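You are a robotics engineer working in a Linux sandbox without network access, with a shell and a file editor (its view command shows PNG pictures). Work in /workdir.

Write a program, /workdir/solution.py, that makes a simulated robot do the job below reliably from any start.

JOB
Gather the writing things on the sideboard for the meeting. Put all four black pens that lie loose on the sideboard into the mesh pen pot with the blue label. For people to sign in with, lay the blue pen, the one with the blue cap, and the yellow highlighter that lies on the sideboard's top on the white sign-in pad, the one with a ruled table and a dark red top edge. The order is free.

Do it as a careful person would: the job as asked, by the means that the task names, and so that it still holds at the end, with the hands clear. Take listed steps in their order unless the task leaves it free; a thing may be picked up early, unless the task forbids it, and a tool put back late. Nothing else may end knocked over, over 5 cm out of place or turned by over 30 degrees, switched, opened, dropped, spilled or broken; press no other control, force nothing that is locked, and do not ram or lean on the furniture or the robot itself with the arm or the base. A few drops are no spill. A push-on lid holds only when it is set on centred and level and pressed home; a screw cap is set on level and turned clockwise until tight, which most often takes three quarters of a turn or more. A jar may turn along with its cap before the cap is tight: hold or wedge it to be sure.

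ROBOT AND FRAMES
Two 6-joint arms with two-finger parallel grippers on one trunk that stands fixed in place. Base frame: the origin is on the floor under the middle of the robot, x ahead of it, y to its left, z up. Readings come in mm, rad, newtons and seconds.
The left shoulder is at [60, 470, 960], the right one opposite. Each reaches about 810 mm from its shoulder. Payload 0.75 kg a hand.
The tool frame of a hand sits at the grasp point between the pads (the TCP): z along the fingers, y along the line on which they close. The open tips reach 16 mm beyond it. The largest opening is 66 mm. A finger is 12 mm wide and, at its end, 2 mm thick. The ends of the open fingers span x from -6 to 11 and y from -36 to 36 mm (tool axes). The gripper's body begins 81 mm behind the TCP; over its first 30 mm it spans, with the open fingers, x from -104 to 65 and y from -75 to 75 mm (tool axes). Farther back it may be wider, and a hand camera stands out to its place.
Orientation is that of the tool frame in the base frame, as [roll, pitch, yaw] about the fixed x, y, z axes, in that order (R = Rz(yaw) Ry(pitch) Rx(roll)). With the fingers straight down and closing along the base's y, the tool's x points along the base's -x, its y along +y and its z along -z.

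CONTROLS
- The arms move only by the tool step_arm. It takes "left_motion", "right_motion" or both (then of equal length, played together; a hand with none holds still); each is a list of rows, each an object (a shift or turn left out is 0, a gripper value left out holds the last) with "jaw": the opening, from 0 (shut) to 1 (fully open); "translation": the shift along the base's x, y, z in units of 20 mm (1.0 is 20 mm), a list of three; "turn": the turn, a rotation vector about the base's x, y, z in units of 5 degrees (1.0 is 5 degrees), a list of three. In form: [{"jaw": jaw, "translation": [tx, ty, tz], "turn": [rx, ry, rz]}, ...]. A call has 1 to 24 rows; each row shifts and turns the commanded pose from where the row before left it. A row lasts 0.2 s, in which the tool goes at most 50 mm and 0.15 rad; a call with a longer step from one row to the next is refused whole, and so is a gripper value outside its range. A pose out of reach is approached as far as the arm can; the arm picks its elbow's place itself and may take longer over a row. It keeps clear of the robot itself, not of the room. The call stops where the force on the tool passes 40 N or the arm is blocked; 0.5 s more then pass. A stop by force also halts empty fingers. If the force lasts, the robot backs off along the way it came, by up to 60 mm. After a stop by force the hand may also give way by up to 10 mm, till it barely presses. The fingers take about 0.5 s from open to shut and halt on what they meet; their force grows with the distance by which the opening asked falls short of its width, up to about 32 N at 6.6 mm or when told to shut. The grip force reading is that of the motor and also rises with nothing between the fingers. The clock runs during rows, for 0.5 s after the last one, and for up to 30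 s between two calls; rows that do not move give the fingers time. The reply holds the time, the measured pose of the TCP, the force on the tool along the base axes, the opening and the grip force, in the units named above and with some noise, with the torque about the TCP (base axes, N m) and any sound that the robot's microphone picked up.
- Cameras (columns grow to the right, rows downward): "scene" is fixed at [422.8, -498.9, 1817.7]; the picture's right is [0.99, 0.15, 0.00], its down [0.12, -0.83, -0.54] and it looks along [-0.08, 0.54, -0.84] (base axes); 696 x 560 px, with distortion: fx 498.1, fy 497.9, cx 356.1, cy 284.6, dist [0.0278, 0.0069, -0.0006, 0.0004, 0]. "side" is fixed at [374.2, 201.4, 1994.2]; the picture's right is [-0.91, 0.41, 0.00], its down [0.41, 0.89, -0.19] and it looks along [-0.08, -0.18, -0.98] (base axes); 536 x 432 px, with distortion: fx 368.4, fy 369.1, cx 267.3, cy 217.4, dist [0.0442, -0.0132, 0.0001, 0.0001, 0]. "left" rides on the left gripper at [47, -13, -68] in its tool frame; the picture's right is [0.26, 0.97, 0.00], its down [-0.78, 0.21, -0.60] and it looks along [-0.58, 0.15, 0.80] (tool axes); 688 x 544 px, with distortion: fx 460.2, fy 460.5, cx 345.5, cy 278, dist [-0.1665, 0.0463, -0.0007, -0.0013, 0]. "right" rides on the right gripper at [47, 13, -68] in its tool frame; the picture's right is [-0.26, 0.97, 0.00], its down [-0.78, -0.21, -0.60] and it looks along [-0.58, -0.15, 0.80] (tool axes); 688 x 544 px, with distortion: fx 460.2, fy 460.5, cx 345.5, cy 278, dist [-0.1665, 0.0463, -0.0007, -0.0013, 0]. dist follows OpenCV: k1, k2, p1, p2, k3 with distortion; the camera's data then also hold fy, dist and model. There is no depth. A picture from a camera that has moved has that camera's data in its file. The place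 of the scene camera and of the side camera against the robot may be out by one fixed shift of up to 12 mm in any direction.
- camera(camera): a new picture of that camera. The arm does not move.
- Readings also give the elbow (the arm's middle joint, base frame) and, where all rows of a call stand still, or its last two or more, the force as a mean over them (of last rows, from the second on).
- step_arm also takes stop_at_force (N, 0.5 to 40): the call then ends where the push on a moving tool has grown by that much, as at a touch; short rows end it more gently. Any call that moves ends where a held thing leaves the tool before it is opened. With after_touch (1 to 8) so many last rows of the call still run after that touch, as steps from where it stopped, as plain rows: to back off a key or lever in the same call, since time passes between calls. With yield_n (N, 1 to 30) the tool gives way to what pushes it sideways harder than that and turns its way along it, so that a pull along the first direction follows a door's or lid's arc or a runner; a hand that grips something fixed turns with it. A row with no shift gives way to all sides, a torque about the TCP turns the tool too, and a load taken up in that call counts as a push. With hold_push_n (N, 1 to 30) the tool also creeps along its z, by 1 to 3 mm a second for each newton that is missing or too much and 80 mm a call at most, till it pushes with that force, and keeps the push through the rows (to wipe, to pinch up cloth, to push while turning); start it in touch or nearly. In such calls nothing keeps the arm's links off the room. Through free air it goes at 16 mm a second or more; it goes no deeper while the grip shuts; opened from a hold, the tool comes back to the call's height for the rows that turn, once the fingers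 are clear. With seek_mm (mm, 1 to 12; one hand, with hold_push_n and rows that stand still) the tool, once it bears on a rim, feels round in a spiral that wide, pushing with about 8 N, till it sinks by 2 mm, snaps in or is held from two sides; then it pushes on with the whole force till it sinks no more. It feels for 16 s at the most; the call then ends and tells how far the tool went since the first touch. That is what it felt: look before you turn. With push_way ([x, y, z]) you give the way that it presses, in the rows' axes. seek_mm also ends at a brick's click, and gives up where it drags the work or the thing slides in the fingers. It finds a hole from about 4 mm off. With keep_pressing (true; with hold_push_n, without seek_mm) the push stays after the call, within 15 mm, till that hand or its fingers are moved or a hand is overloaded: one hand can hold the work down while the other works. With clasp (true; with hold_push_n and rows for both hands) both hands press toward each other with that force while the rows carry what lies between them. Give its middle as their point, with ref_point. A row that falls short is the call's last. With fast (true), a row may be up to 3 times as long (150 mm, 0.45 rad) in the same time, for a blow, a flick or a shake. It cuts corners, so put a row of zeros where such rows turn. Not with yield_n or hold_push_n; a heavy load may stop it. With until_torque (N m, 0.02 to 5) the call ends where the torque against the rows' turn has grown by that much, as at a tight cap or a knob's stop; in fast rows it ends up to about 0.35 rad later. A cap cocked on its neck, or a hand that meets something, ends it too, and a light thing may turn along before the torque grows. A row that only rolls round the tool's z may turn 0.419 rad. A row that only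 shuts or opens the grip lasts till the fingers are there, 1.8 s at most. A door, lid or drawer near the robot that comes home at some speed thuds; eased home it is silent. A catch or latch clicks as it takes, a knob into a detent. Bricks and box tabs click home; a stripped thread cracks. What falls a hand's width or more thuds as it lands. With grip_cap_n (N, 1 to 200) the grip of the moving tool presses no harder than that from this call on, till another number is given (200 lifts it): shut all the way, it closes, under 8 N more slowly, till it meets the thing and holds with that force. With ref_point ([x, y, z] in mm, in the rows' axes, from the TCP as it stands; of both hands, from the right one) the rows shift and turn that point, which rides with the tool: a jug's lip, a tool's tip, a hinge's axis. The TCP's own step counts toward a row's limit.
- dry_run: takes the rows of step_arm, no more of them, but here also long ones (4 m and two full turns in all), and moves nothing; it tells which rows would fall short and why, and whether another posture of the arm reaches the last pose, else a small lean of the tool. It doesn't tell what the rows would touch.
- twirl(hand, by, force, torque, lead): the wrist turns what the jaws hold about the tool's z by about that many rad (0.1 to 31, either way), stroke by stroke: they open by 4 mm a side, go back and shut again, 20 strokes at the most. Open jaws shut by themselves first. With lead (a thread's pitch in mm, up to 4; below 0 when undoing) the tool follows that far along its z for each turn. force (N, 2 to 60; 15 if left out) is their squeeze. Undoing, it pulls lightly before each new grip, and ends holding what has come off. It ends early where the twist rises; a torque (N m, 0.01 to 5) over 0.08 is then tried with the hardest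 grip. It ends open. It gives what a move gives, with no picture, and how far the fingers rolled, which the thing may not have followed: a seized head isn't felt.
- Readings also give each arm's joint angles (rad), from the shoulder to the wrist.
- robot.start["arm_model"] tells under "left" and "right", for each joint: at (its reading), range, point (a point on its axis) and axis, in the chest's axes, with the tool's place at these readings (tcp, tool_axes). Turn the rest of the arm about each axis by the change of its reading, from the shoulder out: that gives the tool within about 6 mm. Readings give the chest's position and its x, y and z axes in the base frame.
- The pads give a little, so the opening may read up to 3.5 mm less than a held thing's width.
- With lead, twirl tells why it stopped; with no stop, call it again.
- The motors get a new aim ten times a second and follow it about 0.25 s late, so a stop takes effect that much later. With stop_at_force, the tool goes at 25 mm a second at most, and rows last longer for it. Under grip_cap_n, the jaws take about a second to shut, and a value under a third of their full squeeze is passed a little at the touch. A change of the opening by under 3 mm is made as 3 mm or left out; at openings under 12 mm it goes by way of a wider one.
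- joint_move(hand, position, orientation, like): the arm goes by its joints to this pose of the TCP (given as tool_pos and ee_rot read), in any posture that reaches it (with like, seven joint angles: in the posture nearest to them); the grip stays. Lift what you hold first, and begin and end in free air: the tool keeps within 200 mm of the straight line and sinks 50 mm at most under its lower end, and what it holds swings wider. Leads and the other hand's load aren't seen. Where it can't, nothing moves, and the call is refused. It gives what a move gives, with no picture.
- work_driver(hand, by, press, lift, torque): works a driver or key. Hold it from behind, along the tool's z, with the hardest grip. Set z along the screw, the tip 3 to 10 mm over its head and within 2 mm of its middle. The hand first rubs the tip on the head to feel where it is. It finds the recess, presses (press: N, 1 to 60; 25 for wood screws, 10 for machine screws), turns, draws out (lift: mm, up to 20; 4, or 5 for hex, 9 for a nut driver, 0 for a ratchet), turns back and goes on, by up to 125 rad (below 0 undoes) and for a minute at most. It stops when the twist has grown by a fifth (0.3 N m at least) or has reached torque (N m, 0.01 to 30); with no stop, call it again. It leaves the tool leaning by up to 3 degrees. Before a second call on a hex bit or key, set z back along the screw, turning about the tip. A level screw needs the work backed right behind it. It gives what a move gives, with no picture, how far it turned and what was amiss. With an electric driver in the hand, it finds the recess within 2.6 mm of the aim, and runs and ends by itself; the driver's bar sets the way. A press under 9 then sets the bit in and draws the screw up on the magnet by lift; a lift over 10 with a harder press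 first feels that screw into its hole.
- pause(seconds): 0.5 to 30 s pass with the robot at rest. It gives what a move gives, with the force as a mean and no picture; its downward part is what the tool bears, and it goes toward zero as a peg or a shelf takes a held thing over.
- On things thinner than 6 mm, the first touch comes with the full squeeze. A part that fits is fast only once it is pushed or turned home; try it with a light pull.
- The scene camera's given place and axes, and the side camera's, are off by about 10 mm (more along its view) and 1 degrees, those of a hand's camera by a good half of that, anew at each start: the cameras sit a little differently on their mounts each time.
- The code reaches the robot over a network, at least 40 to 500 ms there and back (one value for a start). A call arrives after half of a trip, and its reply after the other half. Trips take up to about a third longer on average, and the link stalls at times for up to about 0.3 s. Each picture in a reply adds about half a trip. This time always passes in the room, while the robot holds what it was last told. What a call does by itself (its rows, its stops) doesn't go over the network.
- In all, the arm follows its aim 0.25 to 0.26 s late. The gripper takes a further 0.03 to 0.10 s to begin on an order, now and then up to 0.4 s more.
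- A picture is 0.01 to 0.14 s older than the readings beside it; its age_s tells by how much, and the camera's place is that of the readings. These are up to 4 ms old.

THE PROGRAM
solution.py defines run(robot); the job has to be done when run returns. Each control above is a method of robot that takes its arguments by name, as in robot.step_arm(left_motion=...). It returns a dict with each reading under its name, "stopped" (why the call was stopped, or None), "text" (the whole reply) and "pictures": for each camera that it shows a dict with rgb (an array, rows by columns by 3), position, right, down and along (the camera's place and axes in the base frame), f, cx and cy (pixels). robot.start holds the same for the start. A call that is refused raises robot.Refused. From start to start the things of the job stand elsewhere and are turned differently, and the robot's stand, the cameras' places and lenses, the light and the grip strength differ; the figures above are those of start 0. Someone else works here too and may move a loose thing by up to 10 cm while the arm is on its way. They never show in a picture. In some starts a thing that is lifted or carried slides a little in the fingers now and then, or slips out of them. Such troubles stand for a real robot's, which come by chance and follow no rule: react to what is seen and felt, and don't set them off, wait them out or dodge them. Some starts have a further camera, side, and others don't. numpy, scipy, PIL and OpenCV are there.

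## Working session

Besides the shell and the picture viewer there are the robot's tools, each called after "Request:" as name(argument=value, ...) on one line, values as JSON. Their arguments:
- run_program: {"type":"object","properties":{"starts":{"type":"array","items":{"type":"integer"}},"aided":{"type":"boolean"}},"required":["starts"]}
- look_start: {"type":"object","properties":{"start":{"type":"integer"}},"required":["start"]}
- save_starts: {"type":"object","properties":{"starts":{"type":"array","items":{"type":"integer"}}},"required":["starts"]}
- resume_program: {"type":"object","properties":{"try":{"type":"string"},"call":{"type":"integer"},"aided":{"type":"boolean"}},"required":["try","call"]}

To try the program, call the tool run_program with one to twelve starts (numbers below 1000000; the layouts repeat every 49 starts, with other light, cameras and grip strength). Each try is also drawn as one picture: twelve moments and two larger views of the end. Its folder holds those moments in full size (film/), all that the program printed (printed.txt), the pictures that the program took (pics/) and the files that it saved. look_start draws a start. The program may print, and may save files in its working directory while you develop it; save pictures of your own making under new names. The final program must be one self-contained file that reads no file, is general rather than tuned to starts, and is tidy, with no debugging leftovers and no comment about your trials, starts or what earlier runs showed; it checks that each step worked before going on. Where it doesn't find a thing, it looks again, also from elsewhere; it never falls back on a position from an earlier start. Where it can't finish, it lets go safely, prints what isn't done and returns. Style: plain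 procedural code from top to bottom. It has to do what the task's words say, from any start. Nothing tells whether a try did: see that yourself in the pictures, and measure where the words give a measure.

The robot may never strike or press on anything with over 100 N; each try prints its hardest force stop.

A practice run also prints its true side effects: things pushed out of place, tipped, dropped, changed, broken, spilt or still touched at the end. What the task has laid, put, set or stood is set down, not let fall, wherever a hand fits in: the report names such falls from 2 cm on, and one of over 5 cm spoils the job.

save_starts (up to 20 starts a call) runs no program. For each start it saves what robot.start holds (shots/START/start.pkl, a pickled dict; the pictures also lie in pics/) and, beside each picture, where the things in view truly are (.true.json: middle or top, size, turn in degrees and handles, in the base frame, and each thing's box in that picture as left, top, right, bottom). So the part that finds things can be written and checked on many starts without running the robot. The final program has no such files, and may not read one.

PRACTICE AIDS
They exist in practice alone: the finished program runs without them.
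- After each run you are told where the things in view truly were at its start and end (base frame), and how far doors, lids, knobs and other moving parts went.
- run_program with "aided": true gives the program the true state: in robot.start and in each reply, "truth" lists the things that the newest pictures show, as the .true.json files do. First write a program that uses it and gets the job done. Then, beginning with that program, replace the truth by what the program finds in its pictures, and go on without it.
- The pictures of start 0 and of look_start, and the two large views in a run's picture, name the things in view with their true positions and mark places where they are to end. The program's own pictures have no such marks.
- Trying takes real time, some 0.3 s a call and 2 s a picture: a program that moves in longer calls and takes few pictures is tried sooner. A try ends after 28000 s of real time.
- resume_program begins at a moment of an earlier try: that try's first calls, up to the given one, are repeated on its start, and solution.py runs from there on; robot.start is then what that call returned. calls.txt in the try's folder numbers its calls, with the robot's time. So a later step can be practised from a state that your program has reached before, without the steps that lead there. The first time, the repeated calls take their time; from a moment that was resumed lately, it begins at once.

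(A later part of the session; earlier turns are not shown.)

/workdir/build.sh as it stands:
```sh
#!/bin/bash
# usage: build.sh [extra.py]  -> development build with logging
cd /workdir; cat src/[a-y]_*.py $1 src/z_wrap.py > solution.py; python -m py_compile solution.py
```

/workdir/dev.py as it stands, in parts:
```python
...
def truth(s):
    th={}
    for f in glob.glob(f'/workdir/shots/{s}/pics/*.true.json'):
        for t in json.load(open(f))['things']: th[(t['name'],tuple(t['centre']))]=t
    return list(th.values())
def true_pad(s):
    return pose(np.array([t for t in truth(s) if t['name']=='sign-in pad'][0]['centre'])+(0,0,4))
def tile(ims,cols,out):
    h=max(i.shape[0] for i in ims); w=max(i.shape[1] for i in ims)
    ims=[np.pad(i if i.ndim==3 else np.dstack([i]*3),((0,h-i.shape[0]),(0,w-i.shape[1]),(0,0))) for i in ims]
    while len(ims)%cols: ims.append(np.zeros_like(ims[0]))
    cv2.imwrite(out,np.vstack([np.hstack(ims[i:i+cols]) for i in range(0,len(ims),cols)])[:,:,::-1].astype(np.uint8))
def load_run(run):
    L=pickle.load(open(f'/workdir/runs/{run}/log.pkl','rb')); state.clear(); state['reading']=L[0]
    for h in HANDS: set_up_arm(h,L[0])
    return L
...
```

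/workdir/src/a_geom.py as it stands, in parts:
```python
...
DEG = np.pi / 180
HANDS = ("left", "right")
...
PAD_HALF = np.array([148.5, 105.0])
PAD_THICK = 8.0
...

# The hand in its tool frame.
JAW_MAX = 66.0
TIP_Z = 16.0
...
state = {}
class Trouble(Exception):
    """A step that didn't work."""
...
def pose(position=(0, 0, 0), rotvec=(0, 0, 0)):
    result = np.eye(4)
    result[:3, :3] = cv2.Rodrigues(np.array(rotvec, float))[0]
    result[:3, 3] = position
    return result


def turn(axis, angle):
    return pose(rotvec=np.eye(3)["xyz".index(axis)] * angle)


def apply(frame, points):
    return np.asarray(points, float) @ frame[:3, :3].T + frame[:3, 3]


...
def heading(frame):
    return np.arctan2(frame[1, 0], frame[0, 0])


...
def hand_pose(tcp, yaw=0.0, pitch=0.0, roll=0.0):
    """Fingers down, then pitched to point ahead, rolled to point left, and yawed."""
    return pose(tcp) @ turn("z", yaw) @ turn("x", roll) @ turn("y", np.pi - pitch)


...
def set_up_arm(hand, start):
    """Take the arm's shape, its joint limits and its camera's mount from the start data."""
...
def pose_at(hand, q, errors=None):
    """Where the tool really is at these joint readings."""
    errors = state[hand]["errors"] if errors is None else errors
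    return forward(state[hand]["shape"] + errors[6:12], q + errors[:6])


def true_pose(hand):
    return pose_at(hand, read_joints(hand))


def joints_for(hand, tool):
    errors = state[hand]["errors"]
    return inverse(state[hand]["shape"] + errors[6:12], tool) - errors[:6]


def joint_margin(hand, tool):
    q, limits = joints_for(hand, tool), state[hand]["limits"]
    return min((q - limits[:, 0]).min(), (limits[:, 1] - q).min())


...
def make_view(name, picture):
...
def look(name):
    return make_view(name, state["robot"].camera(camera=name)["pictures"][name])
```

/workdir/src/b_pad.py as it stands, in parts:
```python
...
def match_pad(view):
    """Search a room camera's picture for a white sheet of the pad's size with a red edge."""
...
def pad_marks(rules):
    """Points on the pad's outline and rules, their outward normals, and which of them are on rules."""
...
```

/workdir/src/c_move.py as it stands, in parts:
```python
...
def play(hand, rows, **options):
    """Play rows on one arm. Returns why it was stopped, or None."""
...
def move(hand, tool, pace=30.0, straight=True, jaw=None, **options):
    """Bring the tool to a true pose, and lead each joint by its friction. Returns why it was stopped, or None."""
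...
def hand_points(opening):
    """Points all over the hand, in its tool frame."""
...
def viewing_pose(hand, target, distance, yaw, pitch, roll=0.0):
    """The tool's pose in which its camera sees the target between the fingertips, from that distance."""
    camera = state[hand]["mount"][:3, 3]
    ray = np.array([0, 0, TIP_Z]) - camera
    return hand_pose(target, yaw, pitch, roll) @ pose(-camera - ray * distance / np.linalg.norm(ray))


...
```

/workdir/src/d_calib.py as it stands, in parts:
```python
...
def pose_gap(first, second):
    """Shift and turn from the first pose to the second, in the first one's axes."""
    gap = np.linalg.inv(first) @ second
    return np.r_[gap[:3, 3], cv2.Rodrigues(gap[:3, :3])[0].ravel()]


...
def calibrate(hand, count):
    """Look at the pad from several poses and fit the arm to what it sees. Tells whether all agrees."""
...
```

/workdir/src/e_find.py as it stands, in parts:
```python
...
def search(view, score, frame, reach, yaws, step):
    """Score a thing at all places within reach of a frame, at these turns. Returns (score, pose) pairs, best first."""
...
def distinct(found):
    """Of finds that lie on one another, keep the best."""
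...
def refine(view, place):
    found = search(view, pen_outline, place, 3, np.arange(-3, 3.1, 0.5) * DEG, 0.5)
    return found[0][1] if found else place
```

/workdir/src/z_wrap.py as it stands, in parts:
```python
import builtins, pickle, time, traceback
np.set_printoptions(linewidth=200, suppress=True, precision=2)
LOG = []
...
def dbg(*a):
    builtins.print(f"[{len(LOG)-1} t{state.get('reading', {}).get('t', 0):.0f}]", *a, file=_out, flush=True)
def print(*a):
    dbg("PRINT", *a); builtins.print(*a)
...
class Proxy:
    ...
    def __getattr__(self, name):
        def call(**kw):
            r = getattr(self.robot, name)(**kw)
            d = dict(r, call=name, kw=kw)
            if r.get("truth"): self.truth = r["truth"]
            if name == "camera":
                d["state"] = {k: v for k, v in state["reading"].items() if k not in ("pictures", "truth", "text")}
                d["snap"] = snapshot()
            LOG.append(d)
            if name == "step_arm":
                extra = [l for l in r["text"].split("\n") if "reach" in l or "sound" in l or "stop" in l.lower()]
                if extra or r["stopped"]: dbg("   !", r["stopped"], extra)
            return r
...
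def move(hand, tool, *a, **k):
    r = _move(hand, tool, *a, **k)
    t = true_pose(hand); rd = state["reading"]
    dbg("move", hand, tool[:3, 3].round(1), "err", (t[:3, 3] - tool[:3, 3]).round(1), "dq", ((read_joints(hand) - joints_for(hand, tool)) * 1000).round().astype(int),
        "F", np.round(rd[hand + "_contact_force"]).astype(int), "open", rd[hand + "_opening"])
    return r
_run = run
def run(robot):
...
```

```bash
cd /workdir; python - <<'E'
s=open('/workdir/src/a_geom.py').read()
s=s.replace('''# The hand in its tool frame.
''','''# A pen's frame lies on its axis at the tail, with x toward the cap.
PEN_LENGTH = 147.0
RADIUS = {"black pen": 4.7, "blue pen": 4.7, "highlighter": 8.0}
POT_RADIUS = 44.0
POT_HEIGHT = 98.0
POT_FLOOR = 4.0

# The hand in its tool frame.
''')
open('/workdir/src/a_geom.py','w').write(s)
E
cat > src/g_plan.py <<'E'
# ---------------------------------------------------------------- planning

def pen_points(place):
    return apply(place, np.linspace((0, 0, 0), (PEN_LENGTH, 0, 0), 30))


def pot_gap(points, pot):
    """How far points keep from a pot, taken as a solid."""
    return np.maximum(np.linalg.norm(points[:, :2] - pot["at"], axis=1) - POT_RADIUS,
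                      points[:, 2] - state["table"] - POT_HEIGHT).min()


def clearance(points):
    """How far points keep from the pots and from the pens that stand out of them."""
    gaps = [100.0]
    for pot in state["pots"]:
        gaps.append(pot_gap(points, pot))
        gaps += [np.linalg.norm(points - top, axis=1).min() - spread for top, spread in pot["tops"]]
    return min(gaps)


def grip_on(thing, along, pitch, flip=False, roll=0.0):
    """The tool's pose in a lying thing's frame, with the fingertips down at the surface that it lies on."""
    corner = (0.85 + 5.15 * np.clip(pitch / (20 * DEG), -1, 1), 0, TIP_Z)
    lift = 8 * abs(np.sin(roll)) - RADIUS[thing["kind"]]
    return hand_pose((along, -lift * np.tan(roll) * (-1 if flip else 1), lift), np.pi * flip, pitch, roll) @ pose(np.negative(corner))


def raised(frame, height):
    return pose((0, 0, height)) @ frame


def tool_merit(hand, tool, heights=(0, 40)):
    """At least 1 where a pose, also lifted, is well within reach and clear; below 0 where it won't do."""
    margin = min(joint_margin(hand, raised(tool, height)) for height in heights)
    if margin < 0.05:
        return -1.0
    points = apply(tool, state["hand points"])
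    return min((margin - 0.05) / 0.15, (min(clearance(points + (0, 0, height)) for height in heights) - 8) / 12, 1.0)


def side_gaps(thing, along, others):
    """Free room for a finger on a thing's right and left at a place along it."""
    to_thing, radius = np.linalg.inv(thing["place"]), RADIUS[thing["kind"]]
    points = [np.c_[apply(to_thing, pen_points(other["place"]))[:, :2], np.full(30, RADIUS[other["kind"]])]
              for other in others if other is not thing]
    if not on_pad(thing["place"][:3, 3]):
        edge = apply(to_thing @ state["pad"], pad_marks(False)[0])
        points.append(np.c_[edge[:, :2], np.ones(len(edge))])
    x, y, size = np.concatenate(points + [np.zeros((0, 3))]).T
    near = abs(x - along) < 14
    return [np.min((side * y - size - radius)[near & (side * y > 0)], initial=30.0) for side in (-1, 1)]


def on_pad(point, margin=0.0):
    return (abs(apply(np.linalg.inv(state["pad"]), point)[..., :2]) < PAD_HALF - margin).all()


def pen_in_pot(pot, azimuth, lean, aside):
    """The pose of a pen that stands cap down in the pot and leans away from a hand that comes from the azimuth."""
    frame = pose((*pot["at"], state["table"] + POT_FLOOR + 4), (0, 0, azimuth + np.pi))
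    return frame @ pose((-14, aside, 0)) @ turn("y", np.pi / 2 + lean) @ pose((-PEN_LENGTH, 0, 0))


def plan_insertion(hand, grip, pot, aside):
    """The best way to stand a pen, held like this, in the pot: its merit and the pen's last pose."""
    best = (-1.0, None)
    towards = np.arctan2(*(apply(state["pad"], (-400, 0, 0))[:2] - pot["at"])[::-1])
    for swing, lean in itertools.product((0, -15, 15, -30, 30, -45, 45, 60, 75), (15, 8, 20)):
        place = pen_in_pot(pot, towards + swing * DEG, lean * DEG, aside)
        tool = place @ grip
        margin = min(joint_margin(hand, raised(tool, height)) for height in (0, 60, POT_HEIGHT + 20))
        gap = min(pot_gap(apply(tool, state["hand points"]), each) for each in state["pots"])
        merit = min((margin - 0.05) / 0.15, (gap - 8) / 10, 1.0) - abs(swing) / 300 - abs(lean - 15) / 100
        best = max(best, (merit, place), key=lambda plan: plan[0])
    return best


E
cat > src/h_act.py <<'E'
# ---------------------------------------------------------------- handling

def opening(hand):
    return state["reading"][hand + "_opening"]


def set_jaw(hand, width):
    play(hand, [{"jaw": width / JAW_MAX}, {}])


def holds(hand, thing):
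    return -4.0 < opening(hand) - 2 * RADIUS[thing["kind"]] < 3.5


def rise(hand, height):
    """Go straight up until the fingertips are this high over the top, or as far as the arm reaches."""
    tool = true_pose(hand)
    way = state["table"] + height - apply(tool, (0, 0, TIP_Z))[2]
    while way > 5 and joint_margin(hand, raised(tool, way)) < 0.03:
        way -= 10
    if way > 5:
        move(hand, raised(tool, way))


def lowest_safe_path(hand, tool, carried):
    """The least height by which both ends of a swing to a pose have to be raised to keep it clear."""
    start = true_pose(hand)
    points = np.concatenate([hand_points(opening(hand)), carried])
    for height in range(0, 260, 20):
        ends = [raised(end, max(0, state["table"] + height - apply(end, points)[:, 2].min())) for end in (start, tool)]
        if min(joint_margin(hand, end) for end in ends[1:]) < 0.02 or (height and joint_margin(hand, ends[0]) < 0.0):
            break
        swept = [apply(pose_at(hand, q), points) for q in np.linspace(*(joints_for(hand, end) for end in ends), 14)]
        gaps = [min(clearance(each), each[:, 2].min() - state["table"] - 10) for each in swept]
        if min(gaps) >= min(20, gaps[0] - 1, gaps[-1] - 1) and min(gaps[3:-3]) > 10:
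            return ends
    return None


def travel(hand, tool, carried=np.zeros((0, 3)), **options):
    """Go to a pose by a way that keeps the hand, and the points that it carries, clear of the things."""
    ends = lowest_safe_path(hand, tool, carried)
    if ends is None:
        raise Trouble("there is no clear way")
    if ends[0][2, 3] > true_pose(hand)[2, 3] + 3:
        move(hand, ends[0])
    move(hand, ends[1], straight=False, **options)
    if ends[1][2, 3] > tool[2, 3] + 3:
        move(hand, tool)


def pick(hand, thing, grip, gaps):
    """Come down astride a lying thing and shut the fingers on it. Returns the tool's pose in its frame, or None."""
    room = [np.clip((gap - 2.0) / 2, 0.7, 5.0) for gap in gaps]
    tool = thing["place"] @ pose((0, (room[1] - room[0]) / 2, 0)) @ grip
    move(hand, raised(tool, 30), pace=20, jaw=2 * RADIUS[thing["kind"]] + sum(room))
    for height in (21, 13, -1.5):
        move(hand, raised(tool, height), pace=8)
    dbg("down", pose_gap(tool, true_pose(hand))[:3], "z", true_pose(hand)[2, 3] - tool[2, 3], "room", room)
    set_jaw(hand, 0)
    dbg("shut", opening(hand), state["reading"][hand + "_finger_force"])
    held = np.linalg.inv(thing["place"]) @ true_pose(hand)
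    held[1, 3] = grip[1, 3]
    if holds(hand, thing):
        move(hand, raised(true_pose(hand), 25), pace=10)
    return held if holds(hand, thing) else None


def lay(hand, thing, grip, place):
    """Lay a held thing down and draw the fingers off it."""
    tool = place @ grip
    travel(hand, raised(tool, 28), pen_points(np.linalg.inv(grip)))
    for height in (16, 7, 0):
        move(hand, raised(tool, height), pace=8)
    set_jaw(hand, 2 * RADIUS[thing["kind"]] + 8)
    move(hand, raised(true_pose(hand), 45), pace=15)


def insert(hand, thing, grip, place):
    """Stand a held pen in the pot and draw the hand back."""
    tool = place @ grip
    outward = place[:3, 0] * (1, 1, 0)
    outward /= np.linalg.norm(outward)
    travel(hand, pose(-10 * outward) @ raised(tool, POT_HEIGHT + 15), pen_points(np.linalg.inv(grip)))
    watch()
    for height in (60, 20, 0):
        move(hand, pose(-height / 10 * outward) @ raised(tool, height), pace=15)
    watch()
    set_jaw(hand, 30)
    watch()
    move(hand, raised(true_pose(hand), 30) @ pose((0, 0, -30)), pace=15)


E
cat > x2.py <<'E'
def true_things():
    th = state["robot"].truth
    return th
def to_world(t):
    return state["gauge"] @ pose(t["centre"], (0, 0, (t["yaw"] - 90) * DEG))
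def watch():
    look("left")
    dbg("   truth", [(t["name"], t["centre"], t["yaw"], t["tilt"]) for t in state["robot"].truth if t["name"] in ("gel pen", "blue-labelled pen pot") and t["centre"][1] < state["pad"][1, 3]])
def pens_in(view, middle, reach):
    frame = pose((*middle[:2], state["table"] + 4.7))
    return [{"kind": "black pen", "place": refine(view, p), "score": v} for v, p in distinct(search(view, pen_score, frame, reach, np.arange(0, 360, 3) * DEG, 1.5)) if v > 0.65]
def close_look(hand, pen, grip):
    tool = pen["place"] @ grip
    pitch = np.arctan2(-(tool[:3, 2] * (1, 1, 0)) @ tool[:3, 0], -tool[2, 2])
    target = apply(pen["place"], (50, 0, 0))
    cam = state[hand]["mount"][:3, 3]; ray = np.array([0, 0, TIP_Z]) - cam
    t = tool.copy(); t[:3, 3] = target; t = t @ pose(-cam - ray * 180 / np.linalg.norm(ray))
    travel(hand, t, jaw=JAW_MAX)
    view = look(hand)
    pens = pens_in(view, pen["place"][:3, 3], 60)
    dbg("close", [(round(p["score"], 2), apply(np.linalg.inv(state["pad"]), p["place"][:3, 3])[:2].round(1), round(heading(p["place"]) / DEG, 1)) for p in pens])
    return min(pens, key=lambda p: np.linalg.norm((p["place"][:2, 3] - pen["place"][:2, 3]) * (0.3, 1))), pens
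def run(robot):
    state.update(robot=robot, reading=robot.start, pots=[])
    state["hand points"] = hand_points(20)
    for hand in HANDS:
        set_up_arm(hand, robot.start)
    view = make_view("scene", robot.start["pictures"]["scene"])
    state["pad"] = match_pad(view); state["table"] = state["pad"][2, 3] - PAD_THICK
    tp = [t for t in robot.truth if t["name"] == "sign-in pad"][0]
    state["gauge"] = state["pad"] @ pose(-np.array(tp["centre"]) - (0, 0, 4))
    dbg("calibrated", calibrate("right", 7), state["right"]["errors"])
    move("left", hand_pose((state["pad"][0, 3] - 170, state["pad"][1, 3] + 130, 1130), -85 * DEG, 40 * DEG), straight=False)
    pot = {"at": to_world([t for t in robot.truth if t["name"] == "blue-labelled pen pot"][0])[:2, 3], "tops": []}
    state["pots"] = [pot, {"at": apply(state["pad"], (140, -135, 0))[:2], "tops": []}]
    hand = "right"
    for k in range(6):
        travel(hand, viewing_pose(hand, apply(state["pad"], (-30, -165, -4)), 250, 0, 0), jaw=JAW_MAX)
        pens = pens_in(look(hand), apply(state["pad"], (-100, -165, 0)), 100)
        dbg("pens", [(round(p["score"], 2), apply(np.linalg.inv(state["pad"]), p["place"][:3, 3])[:2].round(1), round(heading(p["place"]) / DEG, 1)) for p in pens])
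        if not pens: break
        plans = []
        for pen in pens:
            for along, pitch in itertools.product((16, 24), (35, 25)):
                grip = grip_on(pen, along, pitch * DEG)
                m = tool_merit(hand, pen["place"] @ grip)
                if m > 0:
                    m2, place = plan_insertion(hand, grip, pot, (12, -12, 0, 0, 0, 0)[k])
                    gaps = side_gaps(pen, along, pens)
                    plans.append((min(m, m2) + min(min(gaps), 8) / 20 + pitch / 200, pen, grip, place, along, pitch, gaps))
        if plans:
            m, pen, grip, place, along, pitch, gaps = max(plans, key=lambda p: p[0])
            dbg("plan", m, along, pitch, gaps)
            pen, pens = close_look(hand, pen, grip)
            held = pick(hand, pen, grip, side_gaps(pen, along, pens))
            if held is None:
                set_jaw(hand, 20); rise(hand, 40); continue
            watch()
            insert(hand, pen, held, place)
            watch()
        else:
            pen = max(pens, key=lambda p: p["place"][1, 3])
            best = max(((tool_merit(hand, pen["place"] @ grip_on(pen, along, pitch * DEG, False, roll * DEG)) - abs(roll) / 40 - abs(along - 70) / 100 - abs(pitch) / 100, along, pitch, roll)
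                        for along, pitch, roll in itertools.product((55, 70, 95), (-10, 0, 10), (0, -6, -12, 6))))
            dbg("relocate", best)
            _, along, pitch, roll = best
            grip = grip_on(pen, along, pitch * DEG, False, roll * DEG)
            pen, pens = close_look(hand, pen, grip)
            held = pick(hand, pen, grip, side_gaps(pen, along, pens))
            if held is None:
                set_jaw(hand, 20); rise(hand, 40); continue
            lay(hand, pen, held, state["pad"] @ pose((-105, -135, -3.3)))
            watch()
    rise(hand, 200)
E
./build.sh x2.py; python - <<'E'
import sys; sys.path.insert(0,'/workdir')
from dev import *
for s in range(40):
    p=true_pad(s); t=[t for t in truth(s) if t['name']=='blue-labelled pen pot'][0]; print(s,p[:2,3].astype(int),(np.array(t['centre'])-p[:3,3])[:2].astype(int),t['yaw'],end=' | ')
E
```

```text
0 [510 -21] [ -98 -301] 84.0 | 1 [560 -71] [ -96 -290] 98.0 | 2 [560 -71] [-113 -332] -99.0 | 3 [560 -71] [-106 -323] 93.0 | 4 [ 610 -121] [-106 -306] -59.0 | 5 [ 510 -121] [-110 -291] -47.0 | 6 [560 -71] [-104 -332] 30.0 | 7 [510 -21] [-109 -322] 50.0 | 8 [560 -71] [-114 -289] -77.0 | 9 [ 560 -121] [-112 -301] 165.0 | 10 [ 610 -121] [-105 -325] 99.0 | 11 [ 610 -121] [ -99 -317] -76.0 | 12 [510 -71] [-104 -335] -177.0 | 13 [560 -71] [ -97 -304] 169.0 | 14 [ 510 -121] [-109 -301] 49.0 | 15 [510 -71] [-106 -303] -62.0 | 16 [ 510 -121] [-110 -277] -95.0 | 17 [510 -21] [-115 -322] 111.0 | 18 [510 -21] [-107 -333] 40.0 | 19 [560 -71] [-102 -302] 94.0 | 20 [510 -21] [-107 -325] 162.0 | 21 [510 -21] [-107 -321] -117.0 | 22 [ 510 -121] [-104 -311] 151.0 | 23 [560 -71] [-111 -317] -148.0 | 24 [560 -71] [ -96 -289] -93.0 | 25 [560 -71] [-101 -304] 68.0 | 26 [510 -71] [-108 -301] 101.0 | 27 [560 -71] [-108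 -304] -125.0 | 28 [560 -71] [-110 -301] 106.0 | 29 [560 -71] [-106 -284] 110.0 | 30 [510 -21] [-103 -314] -15.0 | 31 [560 -71] [-101 -294] -104.0 | 32 [560 -71] [-117 -293] -7.0 | 33 [560 -71] [-116 -313] 76.0 | 34 [ 510 -121] [-100 -279] 8.0 | 35 [560 -71] [-112 -330] -91.0 | 36 [510 -21] [ -98 -332] 95.0 | 37 [560 -71] [-103 -277] 12.0 | 38 [560 -21] [-107 -288] -139.0 | 39 [560 -71] [-113 -297] -115.0 | 
```

Request:
run_program(starts=[0], aided=true)

```text
start 0: the program ran to its end; ended at 239 s after 141 calls; force stops 0; side effects: pen on the floor; pen/cap on the floor; pen on the floor; pen/cap on the floor; pen on the floor; pen/cap on the floor; picture: runs/007_start0/film.png
truly, at the start (base frame, mm): gel pen middle [480.0, -226.0, 905.0], turned 88.0 degrees; blue-labelled pen pot middle [412.0, -322.0, 949.0], turned 84.0 degrees; gel pen middle [469.0, -211.0, 905.0], turned 90.0 degrees; gel pen middle [449.0, -187.0, 905.0], turned 90.0 degrees; gel pen middle [463.0, -175.0, 905.0], turned 91.0 degrees; gel pen middle [397.0, 97.0, 905.0], turned -90.0 degrees; sign-in pad middle [510.0, -21.0, 904.0], turned -90.0 degrees; highlighter middle [391.0, 397.0, 908.0], turned -90.0 degrees; highlighter cap middle [343.0, 397.0, 909.0], turned -90.0 degrees; start key middle [512.0, 601.0, 919.0], slid to -0.0 (shut 0.0, open 2.0); pen cap middle [511.0, -187.0, 906.0], turned 90.0 degrees; second key middle [512.0, 620.0, 919.0], slid to -0.0 (shut 0.0, open 2.0); guest sign middle [577.0, -351.0, 1029.0], turned -90.0 degrees; pen cap middle [525.0, -174.0, 906.0], turned 91.0 degrees; chair sign middle [577.0, -351.0, 1014.0], turned -90.0 degrees; minute key middle [512.0, 639.0, 919.0], slid to -0.0 (shut 0.0, open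 2.0)
truly, at the end (base frame, mm): gel pen middle [52.0, 6.0, 5.0], turned -111.0 degrees; blue-labelled pen pot middle [412.0, -322.0, 949.0], turned 84.0 degrees; gel pen middle [-30.0, -257.0, 5.0], turned 51.0 degrees; gel pen middle [-150.0, -262.0, 6.0], turned -107.0 degrees; gel pen middle [129.0, -702.0, 5.0], turned 80.0 degrees; gel pen middle [397.0, 97.0, 905.0], turned -90.0 degrees; sign-in pad middle [510.0, -21.0, 904.0], turned -90.0 degrees; highlighter middle [391.0, 397.0, 908.0], turned -90.0 degrees; pen cap middle [334.0, 97.0, 906.0], turned -90.0 degrees; guest sign middle [577.0, -351.0, 1029.0], turned -90.0 degrees; chair sign middle [577.0, -351.0, 1014.0], turned -90.0 degrees; observer sign middle [577.0, -351.0, 998.0], turned -90.0 degrees; staff sign middle [577.0, -351.0, 983.0], turned -90.0 degrees; speaker sign middle [577.0, -351.0, 967.0], turned -90.0 degrees; minute taker sign middle [577.0, -351.0, 951.0], turned -90.0 degrees; printed handout middle [511.0, 243.0, 903.0], its own corners [[355.0, 337.0, 903.0], [371.0, 127.0, 903.0], [667.0, 149.0, 903.0], [651.0, 359.0, 903.0]], 100% lying open
truly, parts that move: start key slides from 0 (shut) to 2 (open) mm: -0 at the start, -0 to -0 on the way, -0 at the end; second key slides from 0 (shut) to 2 (open) mm: -0 at the start, -0 to -0 on the way, -0 at the end; minute key slides from 0 (shut) to 2 (open) mm: -0 at the start, -0 to -0 on the way, -0 at the end; middle drawer slides from 0 (shut) to 230 (open) mm: 0 at the start, 0 to 0 on the way, 0 at the end
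```

```bash
cd /workdir; cut -c1-230 runs/007_start0/out.txt | sed -n '8,60p'
```

```text
[14 t27] calibrated True [ -0.03   0.     0.     0.08  -0.03  -0.04 -20.87 -45.3    1.56   0.16   2.67   0.93   0.86  -0.15   7.54  -0.01  -0.01   0.01]
[15 t33] move left [ 329.   70. 1130.] err [ 0.6 -2.4 -6.2] dq [-1 12  4 -6 -5  0] F [-10  12  -7] open 65.9
[16 t35] move right [ 394.3 -204.9 1051.9] err [-0.7 -1.7 -3.5] dq [-6 -4 18 11 -8 -1] F [-18 -15 -10] open 65.9
[17 t35] pens [(np.float64(0.99), array([-112. , -156.9]), np.float64(1.0)), (np.float64(0.97), array([-106. , -192.5]), np.float64(0.5)), (np.float64(0.96), array([ -95.1, -204.3]), np.float64(-2.0)), (np.float64(0.96), array([-1
[17 t35] plan 1.1820247479881107 24 35 [np.float64(2.140494959762213), np.float64(30.0)]
[18 t39] move right [ 353.4 -206.6  953.2] err [-1.2  1.  -3.5] dq [  1   2  10  -1 -17  -7] F [10 15 -1] open 65.9
[19 t39] close [(np.float64(1.05), array([-111.5, -156. ]), np.float64(1.0)), (np.float64(1.0), array([-104.5, -190.9]), np.float64(0.0)), (np.float64(1.0), array([-126. , -167.5]), np.float64(0.5))]
[20 t42] move right [ 407.2 -213.5  946.5] err [ 1.6 -0.7  1.7] dq [-6 -3 -1  5 -4 -1] F [-10 -10   0] open 14.8
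[21 t44] move right [ 407.2 -213.5  937.5] err [-1.5  0.2 -1.8] dq [ 3  1  4 -3  0  5] F [2 2 7] open 14.8
[22 t45] move right [ 407.2 -213.5  929.5] err [ 0.3 -0.9 -1.1] dq [-1  1  3 -6 -2  1] F [1 3 6] open 14.8
[23 t46] move right [ 407.2 -213.5  915. ] err [0.5 1.  2.9] dq [ 1 -3 -6  5  5 -3] F [1 3 8] open 14.8
[23 t46] down [-1.16  1.01 -0.84] z 1.3508433423188535 room [np.float64(0.7), np.float64(5.0)]
[24 t48] shut 8.6 32.4
[25 t50] move right [ 407.6 -212.4  942.4] err [-1.1 -1.2 -2.4] dq [-1  3 -1  9  8 -3] F [-1  0 -9] open 8.6
[26 t50]    truth [('gel pen', [480.0, -226.0, 905.0], 88.0, 90), ('blue-labelled pen pot', [412.0, -322.0, 949.0], 84.0, 0), ('gel pen', [469.0, -211.0, 905.0], 90.0, 90), ('gel pen', [449.0, -191.0, 905.0], 91.0, 90), ('gel pen'
[27 t52] move right [ 406.5 -213.7 1136.6] err [ 7.7  6.2 -1.5] dq [ -4  36 -43   0   7  -8] F [-10 -12 -12] open 8.6
[28 t58] move right [ 423.3 -397.5 1239.2] err [-2.8  8.7  4.9] dq [ 23   3 -27   1   3  66] F [-24  12 -17] open 8.6
[29 t58]    ! stopped in row 4 (right hand): the arm was blocked (hand on something outside); the commanded pose is now the measured one ['stops so far: 1', 'stopped in row 4 (right hand): the arm was blocked (hand on something ou
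[29 t59] move right [ 423.3 -397.5 1140.2] err [-10.7   9.6  84.8] dq [  23  -26 -260   84   83  251] F [-18   3 -10] open 8.6
[30 t59]    truth [('gel pen', [480.0, -226.0, 905.0], 88.0, 90), ('blue-labelled pen pot', [412.0, -322.0, 949.0], 84.0, 0), ('gel pen', [469.0, -211.0, 905.0], 90.0, 90), ('gel pen', [449.0, -191.0, 905.0], 91.0, 90), ('gel pen'
[31 t59]    ! stopped in row 6 (right hand): the arm was blocked (hand on something outside); the commanded pose is now the measured one ['stops so far: 2', 'stopped in row 6 (right hand): the arm was blocked (hand on something ou
[31 t62] move right [ 422.2 -393.7 1087.2] err [-21.1  15.2 108. ] dq [  34 -128 -208   63   82  186] F [-14   3  -9] open 8.6
[32 t62]    ! stopped in row 5 (right hand): the arm was blocked (hand on something outside); the commanded pose is now the measured one ['stops so far: 3', 'stopped in row 5 (right hand): the arm was blocked (hand on something ou
[32 t64] move right [ 421.2 -389.8 1047.2] err [-24.8  16.5 135.6] dq [  34 -198 -205   72   96  177] F [-4  4  2] open 8.6
[33 t64]    ! stopped in row 5 (right hand): the arm was blocked (forearm on something outside); the commanded pose is now the measured one ['stops so far: 4', 'stopped in row 5 (right hand): the arm was blocked (forearm on someth
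[33 t65] move right [ 420.7 -387.9 1027.2] err [-30.   17.5 141.5] dq [  40 -244 -177   48   99  170] F [-11   3  -6] open 8.6
[34 t65]    truth [('gel pen', [480.0, -226.0, 905.0], 88.0, 90), ('blue-labelled pen pot', [412.0, -322.0, 949.0], 84.0, 0), ('gel pen', [469.0, -211.0, 905.0], 90.0, 90), ('gel pen', [449.0, -191.0, 905.0], 91.0, 90), ('gel pen'
[35 t65]    ! None ['stops so far: 4']
[36 t67]    truth [('gel pen', [480.0, -226.0, 905.0], 88.0, 90), ('blue-labelled pen pot', [412.0, -322.0, 949.0], 84.0, 0), ('gel pen', [469.0, -211.0, 905.0], 90.0, 90), ('gel pen', [449.0, -191.0, 905.0], 91.0, 90), ('gel pen'
[37 t67]    ! None ['stops so far: 4']
[37 t70] move right [ 396.8 -397.3 1211.3] err [-2.1 -1.7  6.5] dq [ -3  -1 -26   1  16   7] F [-17   4 -11] open 30.6
[38 t70]    truth [('gel pen', [480.0, -226.0, 905.0], 88.0, 90), ('blue-labelled pen pot', [412.0, -322.0, 949.0], 84.0, 0), ('gel pen', [469.0, -211.0, 905.0], 90.0, 90), ('gel pen', [449.0, -191.0, 905.0], 91.0, 90), ('gel pen'
[39 t70]    ! None ['stops so far: 4']
[39 t74] move right [ 394.3 -204.9 1051.9] err [-1.  1.  0.] dq [  1  -2   4   5  -4 -16] F [-15 -14  -7] open 65.5
[40 t74] pens [(np.float64(1.01), array([-105.5, -192. ]), np.float64(0.0)), (np.float64(1.0), array([-127. , -173.1]), np.float64(1.5)), (np.float64(0.94), array([ -95. , -203.8]), np.float64(-2.0))]
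[40 t74] plan 1.475 16 35 [np.float64(10.07759138071905), np.float64(30.0)]
[41 t74]    ! None ['stops so far: 4']
[41 t78] move right [ 338.3 -223.1  953.2] err [-2.1 -4.8 -2.3] dq [ 2 -6 16 -9  6  2] F [ 8 13  0] open 65.5
[42 t78] close [(np.float64(1.07), array([-125.5, -172.2]), np.float64(1.5)), (np.float64(0.94), array([-104.5, -191.6]), np.float64(1.0)), (np.float64(0.77), array([ -95.6, -203.2]), np.float64(-1.5))]
[43 t78]    ! None ['stops so far: 4']
[43 t80] move right [ 385.3 -231.5  946.5] err [ 2.   0.6 -0.4] dq [-5  4 -3  3 -7  9] F [-10 -12  -1] open 18.7
[44 t80]    ! None ['stops so far: 4']
[44 t82] move right [ 385.3 -231.5  937.5] err [-1.5 -1.3  0.1] dq [ 0 -7  9  1 -4 -9] F [1 2 8] open 18.7
[45 t82]    ! None ['stops so far: 4']
[45 t84] move right [ 385.3 -231.5  929.5] err [-0.7  0.2 -0.9] dq [ 2  1  1 -1  0 -5] F [0 2 7] open 18.7
[46 t84]    ! None ['stops so far: 4']
[46 t85] move right [ 385.3 -231.5  915. ] err [0.6 0.7 0.9] dq [ 2  2 -5 -3  5  8] F [0 5 9] open 18.7
[46 t85] down [-0.18  0.65  0.85] z -0.5947909779390557 room [np.float64(4.295329743655703), np.float64(5.0)]
[47 t85]    ! None ['stops so far: 4']
[47 t86] shut 8.3 32.2
[48 t86]    ! None ['stops so far: 4']
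[48 t88] move right [ 386.7 -231.6  940.9] err [-0.6 -1.7  0.3] dq [-1 -1 -2  7 11 -1] F [  0  -1 -11] open 8.3
[49 t88]    truth [('gel pen', [480.0, -226.0, 905.0], 88.0, 90), ('blue-labelled pen pot', [412.0, -322.0, 949.0], 84.0, 0), ('gel pen', [469.0, -211.0, 905.0], 90.0, 90), ('gel pen', [449.0, -193.0, 931.0], 91.0, 89), ('gel pen'
```

View /workdir/runs/007_start0/film.png

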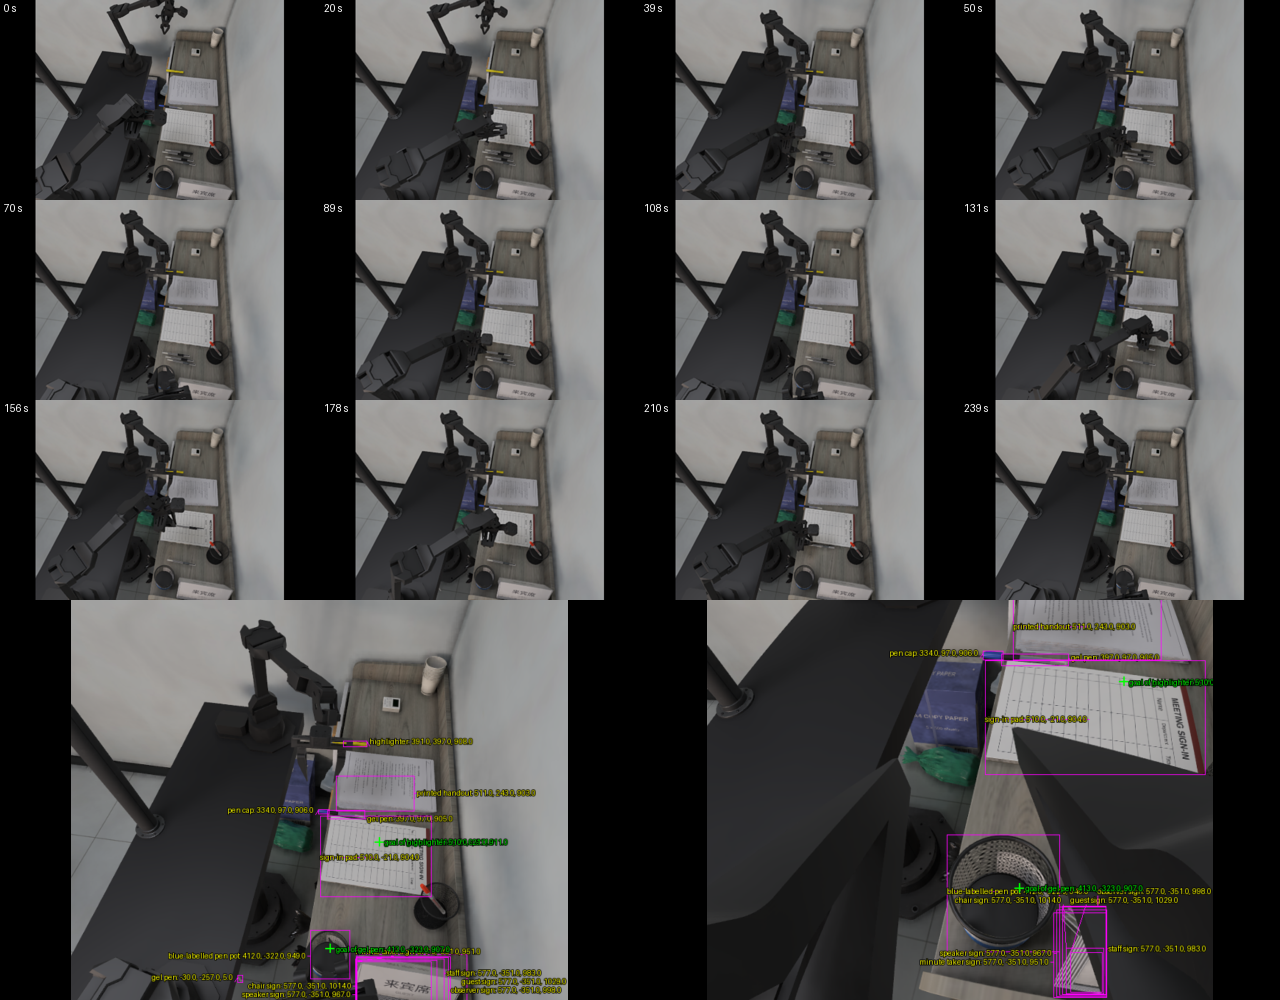

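```bash
cd /workdir; python - <<'E'
s=open('/workdir/src/g_plan.py').read()
s=s.replace('''@ turn("y", np.pi / 2 + lean) @ pose((-PEN_LENGTH, 0, 0))''','''@ turn("y", np.pi / 2 + lean) @ pose((-PEN_LENGTH, 0, 0), (np.pi, 0, 0))''')
open('/workdir/src/g_plan.py','w').write(s)
s=open('/workdir/src/z_wrap.py').read()
s=s.replace('''if "reach" in l or "sound" in l or "stop" in l.lower()]''','''if "reach" in l or "sound" in l]''')
s=s.replace("np.set_printoptions(linewidth=200, suppress=True, precision=2)","np.set_printoptions(linewidth=200, suppress=True, precision=2, legacy='1.25')")
s=s.replace('''"open", rd[hand + "_opening"])
''','''"open", rd[hand + "_opening"])
    if r and "watch" in globals(): raise RuntimeError(r)
''')
open('/workdir/src/z_wrap.py','w').write(s)
s=open('/workdir/x2.py').read()
s=s.replace('''[(t["name"], t["centre"], t["yaw"], t["tilt"]) for t in state["robot"].truth if''','''[(*map(int, t["centre"]), int(t["yaw"]), t["tilt"]) for t in state["robot"].truth if''')
s=s.replace('''-85 * DEG, 40 * DEG)''','''-85 * DEG, 35 * DEG)''')
open('/workdir/x2.py','w').write(s)
E
./build.sh x2.py
```

```text
(no output)
```

Request:
run_program(starts=[0], aided=true)

```text
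start 0: the program ran to its end; ended at 245 s after 145 calls; force stops 0; side effects: none; picture: runs/008_start0/film.png
truly, at the start (base frame, mm): gel pen middle [480.0, -226.0, 905.0], turned 88.0 degrees; blue-labelled pen pot middle [412.0, -322.0, 949.0], turned 84.0 degrees; gel pen middle [469.0, -211.0, 905.0], turned 90.0 degrees; gel pen middle [449.0, -187.0, 905.0], turned 90.0 degrees; gel pen middle [463.0, -175.0, 905.0], turned 91.0 degrees; gel pen middle [397.0, 97.0, 905.0], turned -90.0 degrees; sign-in pad middle [510.0, -21.0, 904.0], turned -90.0 degrees; highlighter middle [391.0, 397.0, 908.0], turned -90.0 degrees; highlighter cap middle [343.0, 397.0, 909.0], turned -90.0 degrees; start key middle [512.0, 601.0, 919.0], slid to -0.0 (shut 0.0, open 2.0); pen cap middle [511.0, -187.0, 906.0], turned 90.0 degrees; second key middle [512.0, 620.0, 919.0], slid to -0.0 (shut 0.0, open 2.0); guest sign middle [577.0, -351.0, 1029.0], turned -90.0 degrees; pen cap middle [525.0, -174.0, 906.0], turned 91.0 degrees; chair sign middle [577.0, -351.0, 1014.0], turned -90.0 degrees; minute key middle [512.0, 639.0, 919.0], slid to -0.0 (shut 0.0, open 2.0)
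truly, at the end (base frame, mm): gel pen middle [419.0, -326.0, 973.0], turned 31.0 degrees; blue-labelled pen pot middle [412.0, -322.0, 949.0], turned 84.0 degrees; gel pen middle [413.0, -337.0, 973.0], turned 171.0 degrees; gel pen middle [412.0, -348.0, 974.0], turned -59.0 degrees; gel pen middle [429.0, -329.0, 971.0], turned -131.0 degrees; gel pen middle [397.0, 97.0, 905.0], turned -90.0 degrees; sign-in pad middle [510.0, -21.0, 904.0], turned -90.0 degrees; highlighter middle [391.0, 397.0, 908.0], turned -90.0 degrees; pen cap middle [386.0, -318.0, 921.0], turned 171.0 degrees; pen cap middle [393.0, -307.0, 920.0], turned 31.0 degrees; pen cap middle [411.0, -296.0, 921.0], turned -131.0 degrees; pen cap middle [385.0, -331.0, 921.0], turned -59.0 degrees; guest sign middle [577.0, -351.0, 1029.0], turned -90.0 degrees; chair sign middle [577.0, -351.0, 1014.0], turned -90.0 degrees; pen cap middle [334.0, 97.0, 906.0], turned -90.0 degrees; observer sign middle [577.0, -351.0, 998.0], turned -90.0 degrees
truly, parts that move: start key slides from 0 (shut) to 2 (open) mm: -0 at the start, -0 to -0 on the way, -0 at the end; second key slides from 0 (shut) to 2 (open) mm: -0 at the start, -0 to -0 on the way, -0 at the end; minute key slides from 0 (shut) to 2 (open) mm: -0 at the start, -0 to -0 on the way, -0 at the end; middle drawer slides from 0 (shut) to 230 (open) mm: 0 at the start, 0 to 0 on the way, 0 at the end
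```

```bash
cd /workdir; grep -v "move right" runs/008_start0/out.txt | cut -c1-250 | awk '!/truth/ || NR%1==0' | sed -n '3,75p' | sed 's/array//g' | cut -c1-210; cat > t24.py <<'E'
from dev import *
import sys
run,cam,k0,k1,cols,sc=sys.argv[1],sys.argv[2],int(sys.argv[3]),int(sys.argv[4]),int(sys.argv[5]),float(sys.argv[6])
L=pickle.load(open(f'runs/{run}/log.pkl','rb')); ims=[]
for i,d in enumerate(L):
    if d['call']=='camera' and cam in ('all',d['kw']['camera']) and k0<=i<=k1:
        im=d['pictures'][d['kw']['camera']]['rgb']; im=np.clip(im*(150/np.percentile(im,80)),0,255).astype(np.uint8)
        im=cv2.resize(im,None,fx=sc,fy=sc,interpolation=cv2.INTER_AREA); cv2.putText(im,str(i),(4,16),0,0.6,(255,255,0),2); ims.append(im)
tile(ims,cols,'v/a.png')
E
python t24.py 008_start0 left 0 70 3 0.66
```

```text
[17 t35] pens [(1.03, ([-105.5, -192. ]), 0.5), (0.98, ([-126., -168.]), 0.0), (0.97, ([-111.5, -156.5]), 1.0), (0.96, ([ -94.5, -203.9]), -2.0)]
[17 t35] plan 1.2884994137108083 24 35 [2.269988274216166, 30.0]
[19 t39] close [(0.99, ([-111.5, -156. ]), 1.0), (0.92, ([-104.5, -191. ]), 0.0), (0.89, ([-126. , -167.5]), 0.5)]
[23 t46] down [-0.69  0.2  -0.16] z 0.5287930791778308 room [0.7, 5.0]
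[24 t47] shut 8.6 32.4
[26 t49]    truth [(480, -226, 905, 88, 90), (412, -322, 949, 84, 0), (469, -211, 905, 90, 90), (450, -190, 905, 92, 90), (463, -177, 929, 90, 90), (647, -154, 963, -92, 34)]
[31 t60]    truth [(480, -226, 905, 88, 90), (412, -322, 949, 84, 0), (469, -211, 905, 90, 90), (450, -190, 905, 92, 90), (437, -323, 1088, -137, 164)]
[35 t65]    truth [(480, -226, 905, 88, 90), (412, -322, 949, 84, 0), (469, -211, 905, 90, 90), (450, -190, 905, 92, 90), (428, -318, 988, -138, 164)]
[37 t67]    truth [(480, -226, 905, 88, 90), (412, -322, 949, 84, 0), (469, -211, 905, 90, 90), (450, -190, 905, 92, 90), (430, -338, 975, -110, 151)]
[39 t70]    truth [(480, -226, 905, 88, 90), (412, -322, 949, 84, 0), (469, -211, 905, 90, 90), (450, -190, 905, 92, 90), (430, -338, 975, -110, 151)]
[41 t76] pens [(1.01, ([-106. , -192.5]), 1.0), (0.95, ([ -94.6, -204.4]), -2.0), (0.93, ([-126. , -174.4]), 3.0)]
[41 t76] plan 1.5112013389901242 16 35 [9.774831803736028, 30.0]
[43 t80] close [(0.97, ([-125., -173.]), 3.0), (0.89, ([-105.5, -190.9]), 0.0), (0.67, ([ -97.5, -202.9]), -2.0)]
[47 t87] down [-0.03  1.42  0.68] z -0.5393420514487843 room [3.7445775809828383, 5.0]
[48 t88] shut 8.6 31.6
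[50 t90]    truth [(480, -226, 905, 88, 90), (412, -322, 949, 84, 0), (469, -211, 905, 90, 90), (450, -191, 929, 92, 89), (430, -338, 975, -110, 151)]
[54 t100]    truth [(480, -226, 905, 88, 90), (412, -322, 949, 84, 0), (469, -211, 905, 90, 90), (421, -340, 1088, -134, 164), (430, -338, 975, -110, 151)]
[58 t105]    truth [(480, -226, 905, 88, 90), (412, -322, 949, 84, 0), (469, -211, 905, 90, 90), (411, -335, 990, -134, 164), (430, -338, 975, -110, 151)]
[60 t107]    truth [(480, -226, 905, 88, 90), (412, -322, 949, 84, 0), (469, -211, 905, 90, 90), (422, -346, 977, -97, 155), (426, -329, 970, -125, 143)]
[62 t110]    truth [(480, -226, 905, 88, 90), (412, -322, 949, 84, 0), (469, -211, 905, 90, 90), (422, -346, 977, -97, 155), (426, -329, 970, -125, 143)]
[64 t116] pens [(1.02, ([-106., -192.]), 0.0), (0.96, ([ -95.5, -203.8]), -2.0)]
[64 t116] relocate (0.7, 70, 0, -12)
[66 t119] close [(1.06, ([-106. , -191.5]), 0.0), (0.93, ([ -96.1, -204.1]), -1.5)]
[70 t126] down [0.67 0.26 1.19] z -1.2206776189904076 room [1.2693154010577419, 5.0]
[71 t128] shut 8.6 32.1
[79 t139]    truth [(480, -226, 905, 88, 90), (412, -322, 949, 84, 0), (469, -159, 905, 90, 90), (422, -346, 977, -97, 155), (426, -329, 970, -125, 143), (647, -154, 963, -92, 34)]
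[81 t141] pens [(0.98, ([-106. , -139.5]), -0.5), (0.97, ([ -95.1, -204.3]), -2.0)]
[81 t141] plan 1.575 16 35 [30.0, 28.820445569056094]
[83 t145] close [(1.0, ([-105. , -138.5]), -0.5)]
[87 t152] down [0.47 0.18 0.06] z -0.321540785531397 room [5.0, 5.0]
[88 t153] shut 8.6 32.7
[90 t155]    truth [(480, -226, 905, 88, 90), (412, -322, 949, 84, 0), (469, -159, 928, 87, 91), (422, -346, 977, -97, 155), (426, -329, 970, -125, 143), (647, -154, 963, -92, 34)]
[95 t166]    truth [(480, -226, 905, 88, 90), (412, -322, 949, 84, 0), (424, -334, 1100, 158, 166), (422, -346, 977, -97, 155), (426, -329, 970, -125, 143)]
[99 t171]    truth [(480, -226, 905, 88, 90), (412, -322, 949, 84, 0), (420, -327, 991, 157, 165), (422, -346, 977, -97, 155), (431, -326, 971, -129, 145)]
[101 t173]    truth [(480, -226, 905, 88, 90), (412, -322, 949, 84, 0), (415, -332, 973, -164, 147), (418, -344, 974, -72, 150), (429, -328, 971, -131, 144)]
[103 t176]    truth [(480, -226, 905, 88, 90), (412, -322, 949, 84, 0), (415, -332, 973, -164, 147), (418, -344, 974, -72, 150), (429, -328, 971, -131, 144)]
[105 t182] pens [(0.97, ([ -94.5, -203.9]), -2.5)]
[105 t182] relocate (0.8338717238353484, 70, -10, 0)
[107 t185] close [(0.98, ([ -96., -204.]), -2.0)]
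[111 t192] down [-0.14  1.6   0.05] z -0.07733427584582842 room [5.0, 5.0]
[112 t193] shut 8.3 32.0
[120 t205]    truth [(471, -145, 905, 89, 90), (412, -322, 949, 84, 0), (415, -332, 973, -164, 147), (418, -344, 974, -72, 150), (429, -328, 971, -131, 144), (652, -159, 961, -110, 36)]
[122 t208] pens [(1.11, ([-104.5, -125.5]), 0.0)]
[122 t208] plan 1.575 16 35 [30.0, 14.8]
[124 t211] close [(0.87, ([-102.9, -124.4]), -0.0)]
[128 t218] down [ 1.32 -0.67 -0.19] z -0.5982974609462417 room [5.0, 5.0]
[129 t220] shut 8.3 32.0
[131 t222]    truth [(470, -147, 928, 88, 90), (412, -322, 949, 84, 0), (415, -332, 973, -164, 147), (418, -344, 974, -72, 150), (429, -328, 971, -131, 144), (652, -159, 961, -110, 36)]
[136 t233]    truth [(425, -335, 1100, -49, 164), (412, -322, 949, 84, 0), (415, -332, 973, -164, 147), (418, -344, 974, -72, 150), (429, -328, 971, -131, 144)]
[140 t238]    truth [(418, -327, 992, -50, 165), (412, -322, 949, 84, 0), (413, -338, 974, 170, 149), (412, -348, 974, -59, 150), (429, -329, 971, -130, 144)]
[142 t240]    truth [(419, -326, 973, 31, 148), (412, -322, 949, 84, 0), (413, -337, 973, 171, 148), (412, -348, 974, -59, 150), (429, -329, 971, -131, 144)]
[144 t243]    truth [(419, -326, 973, 31, 148), (412, -322, 949, 84, 0), (413, -337, 973, 171, 148), (412, -348, 974, -59, 150), (429, -329, 971, -131, 144)]
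```

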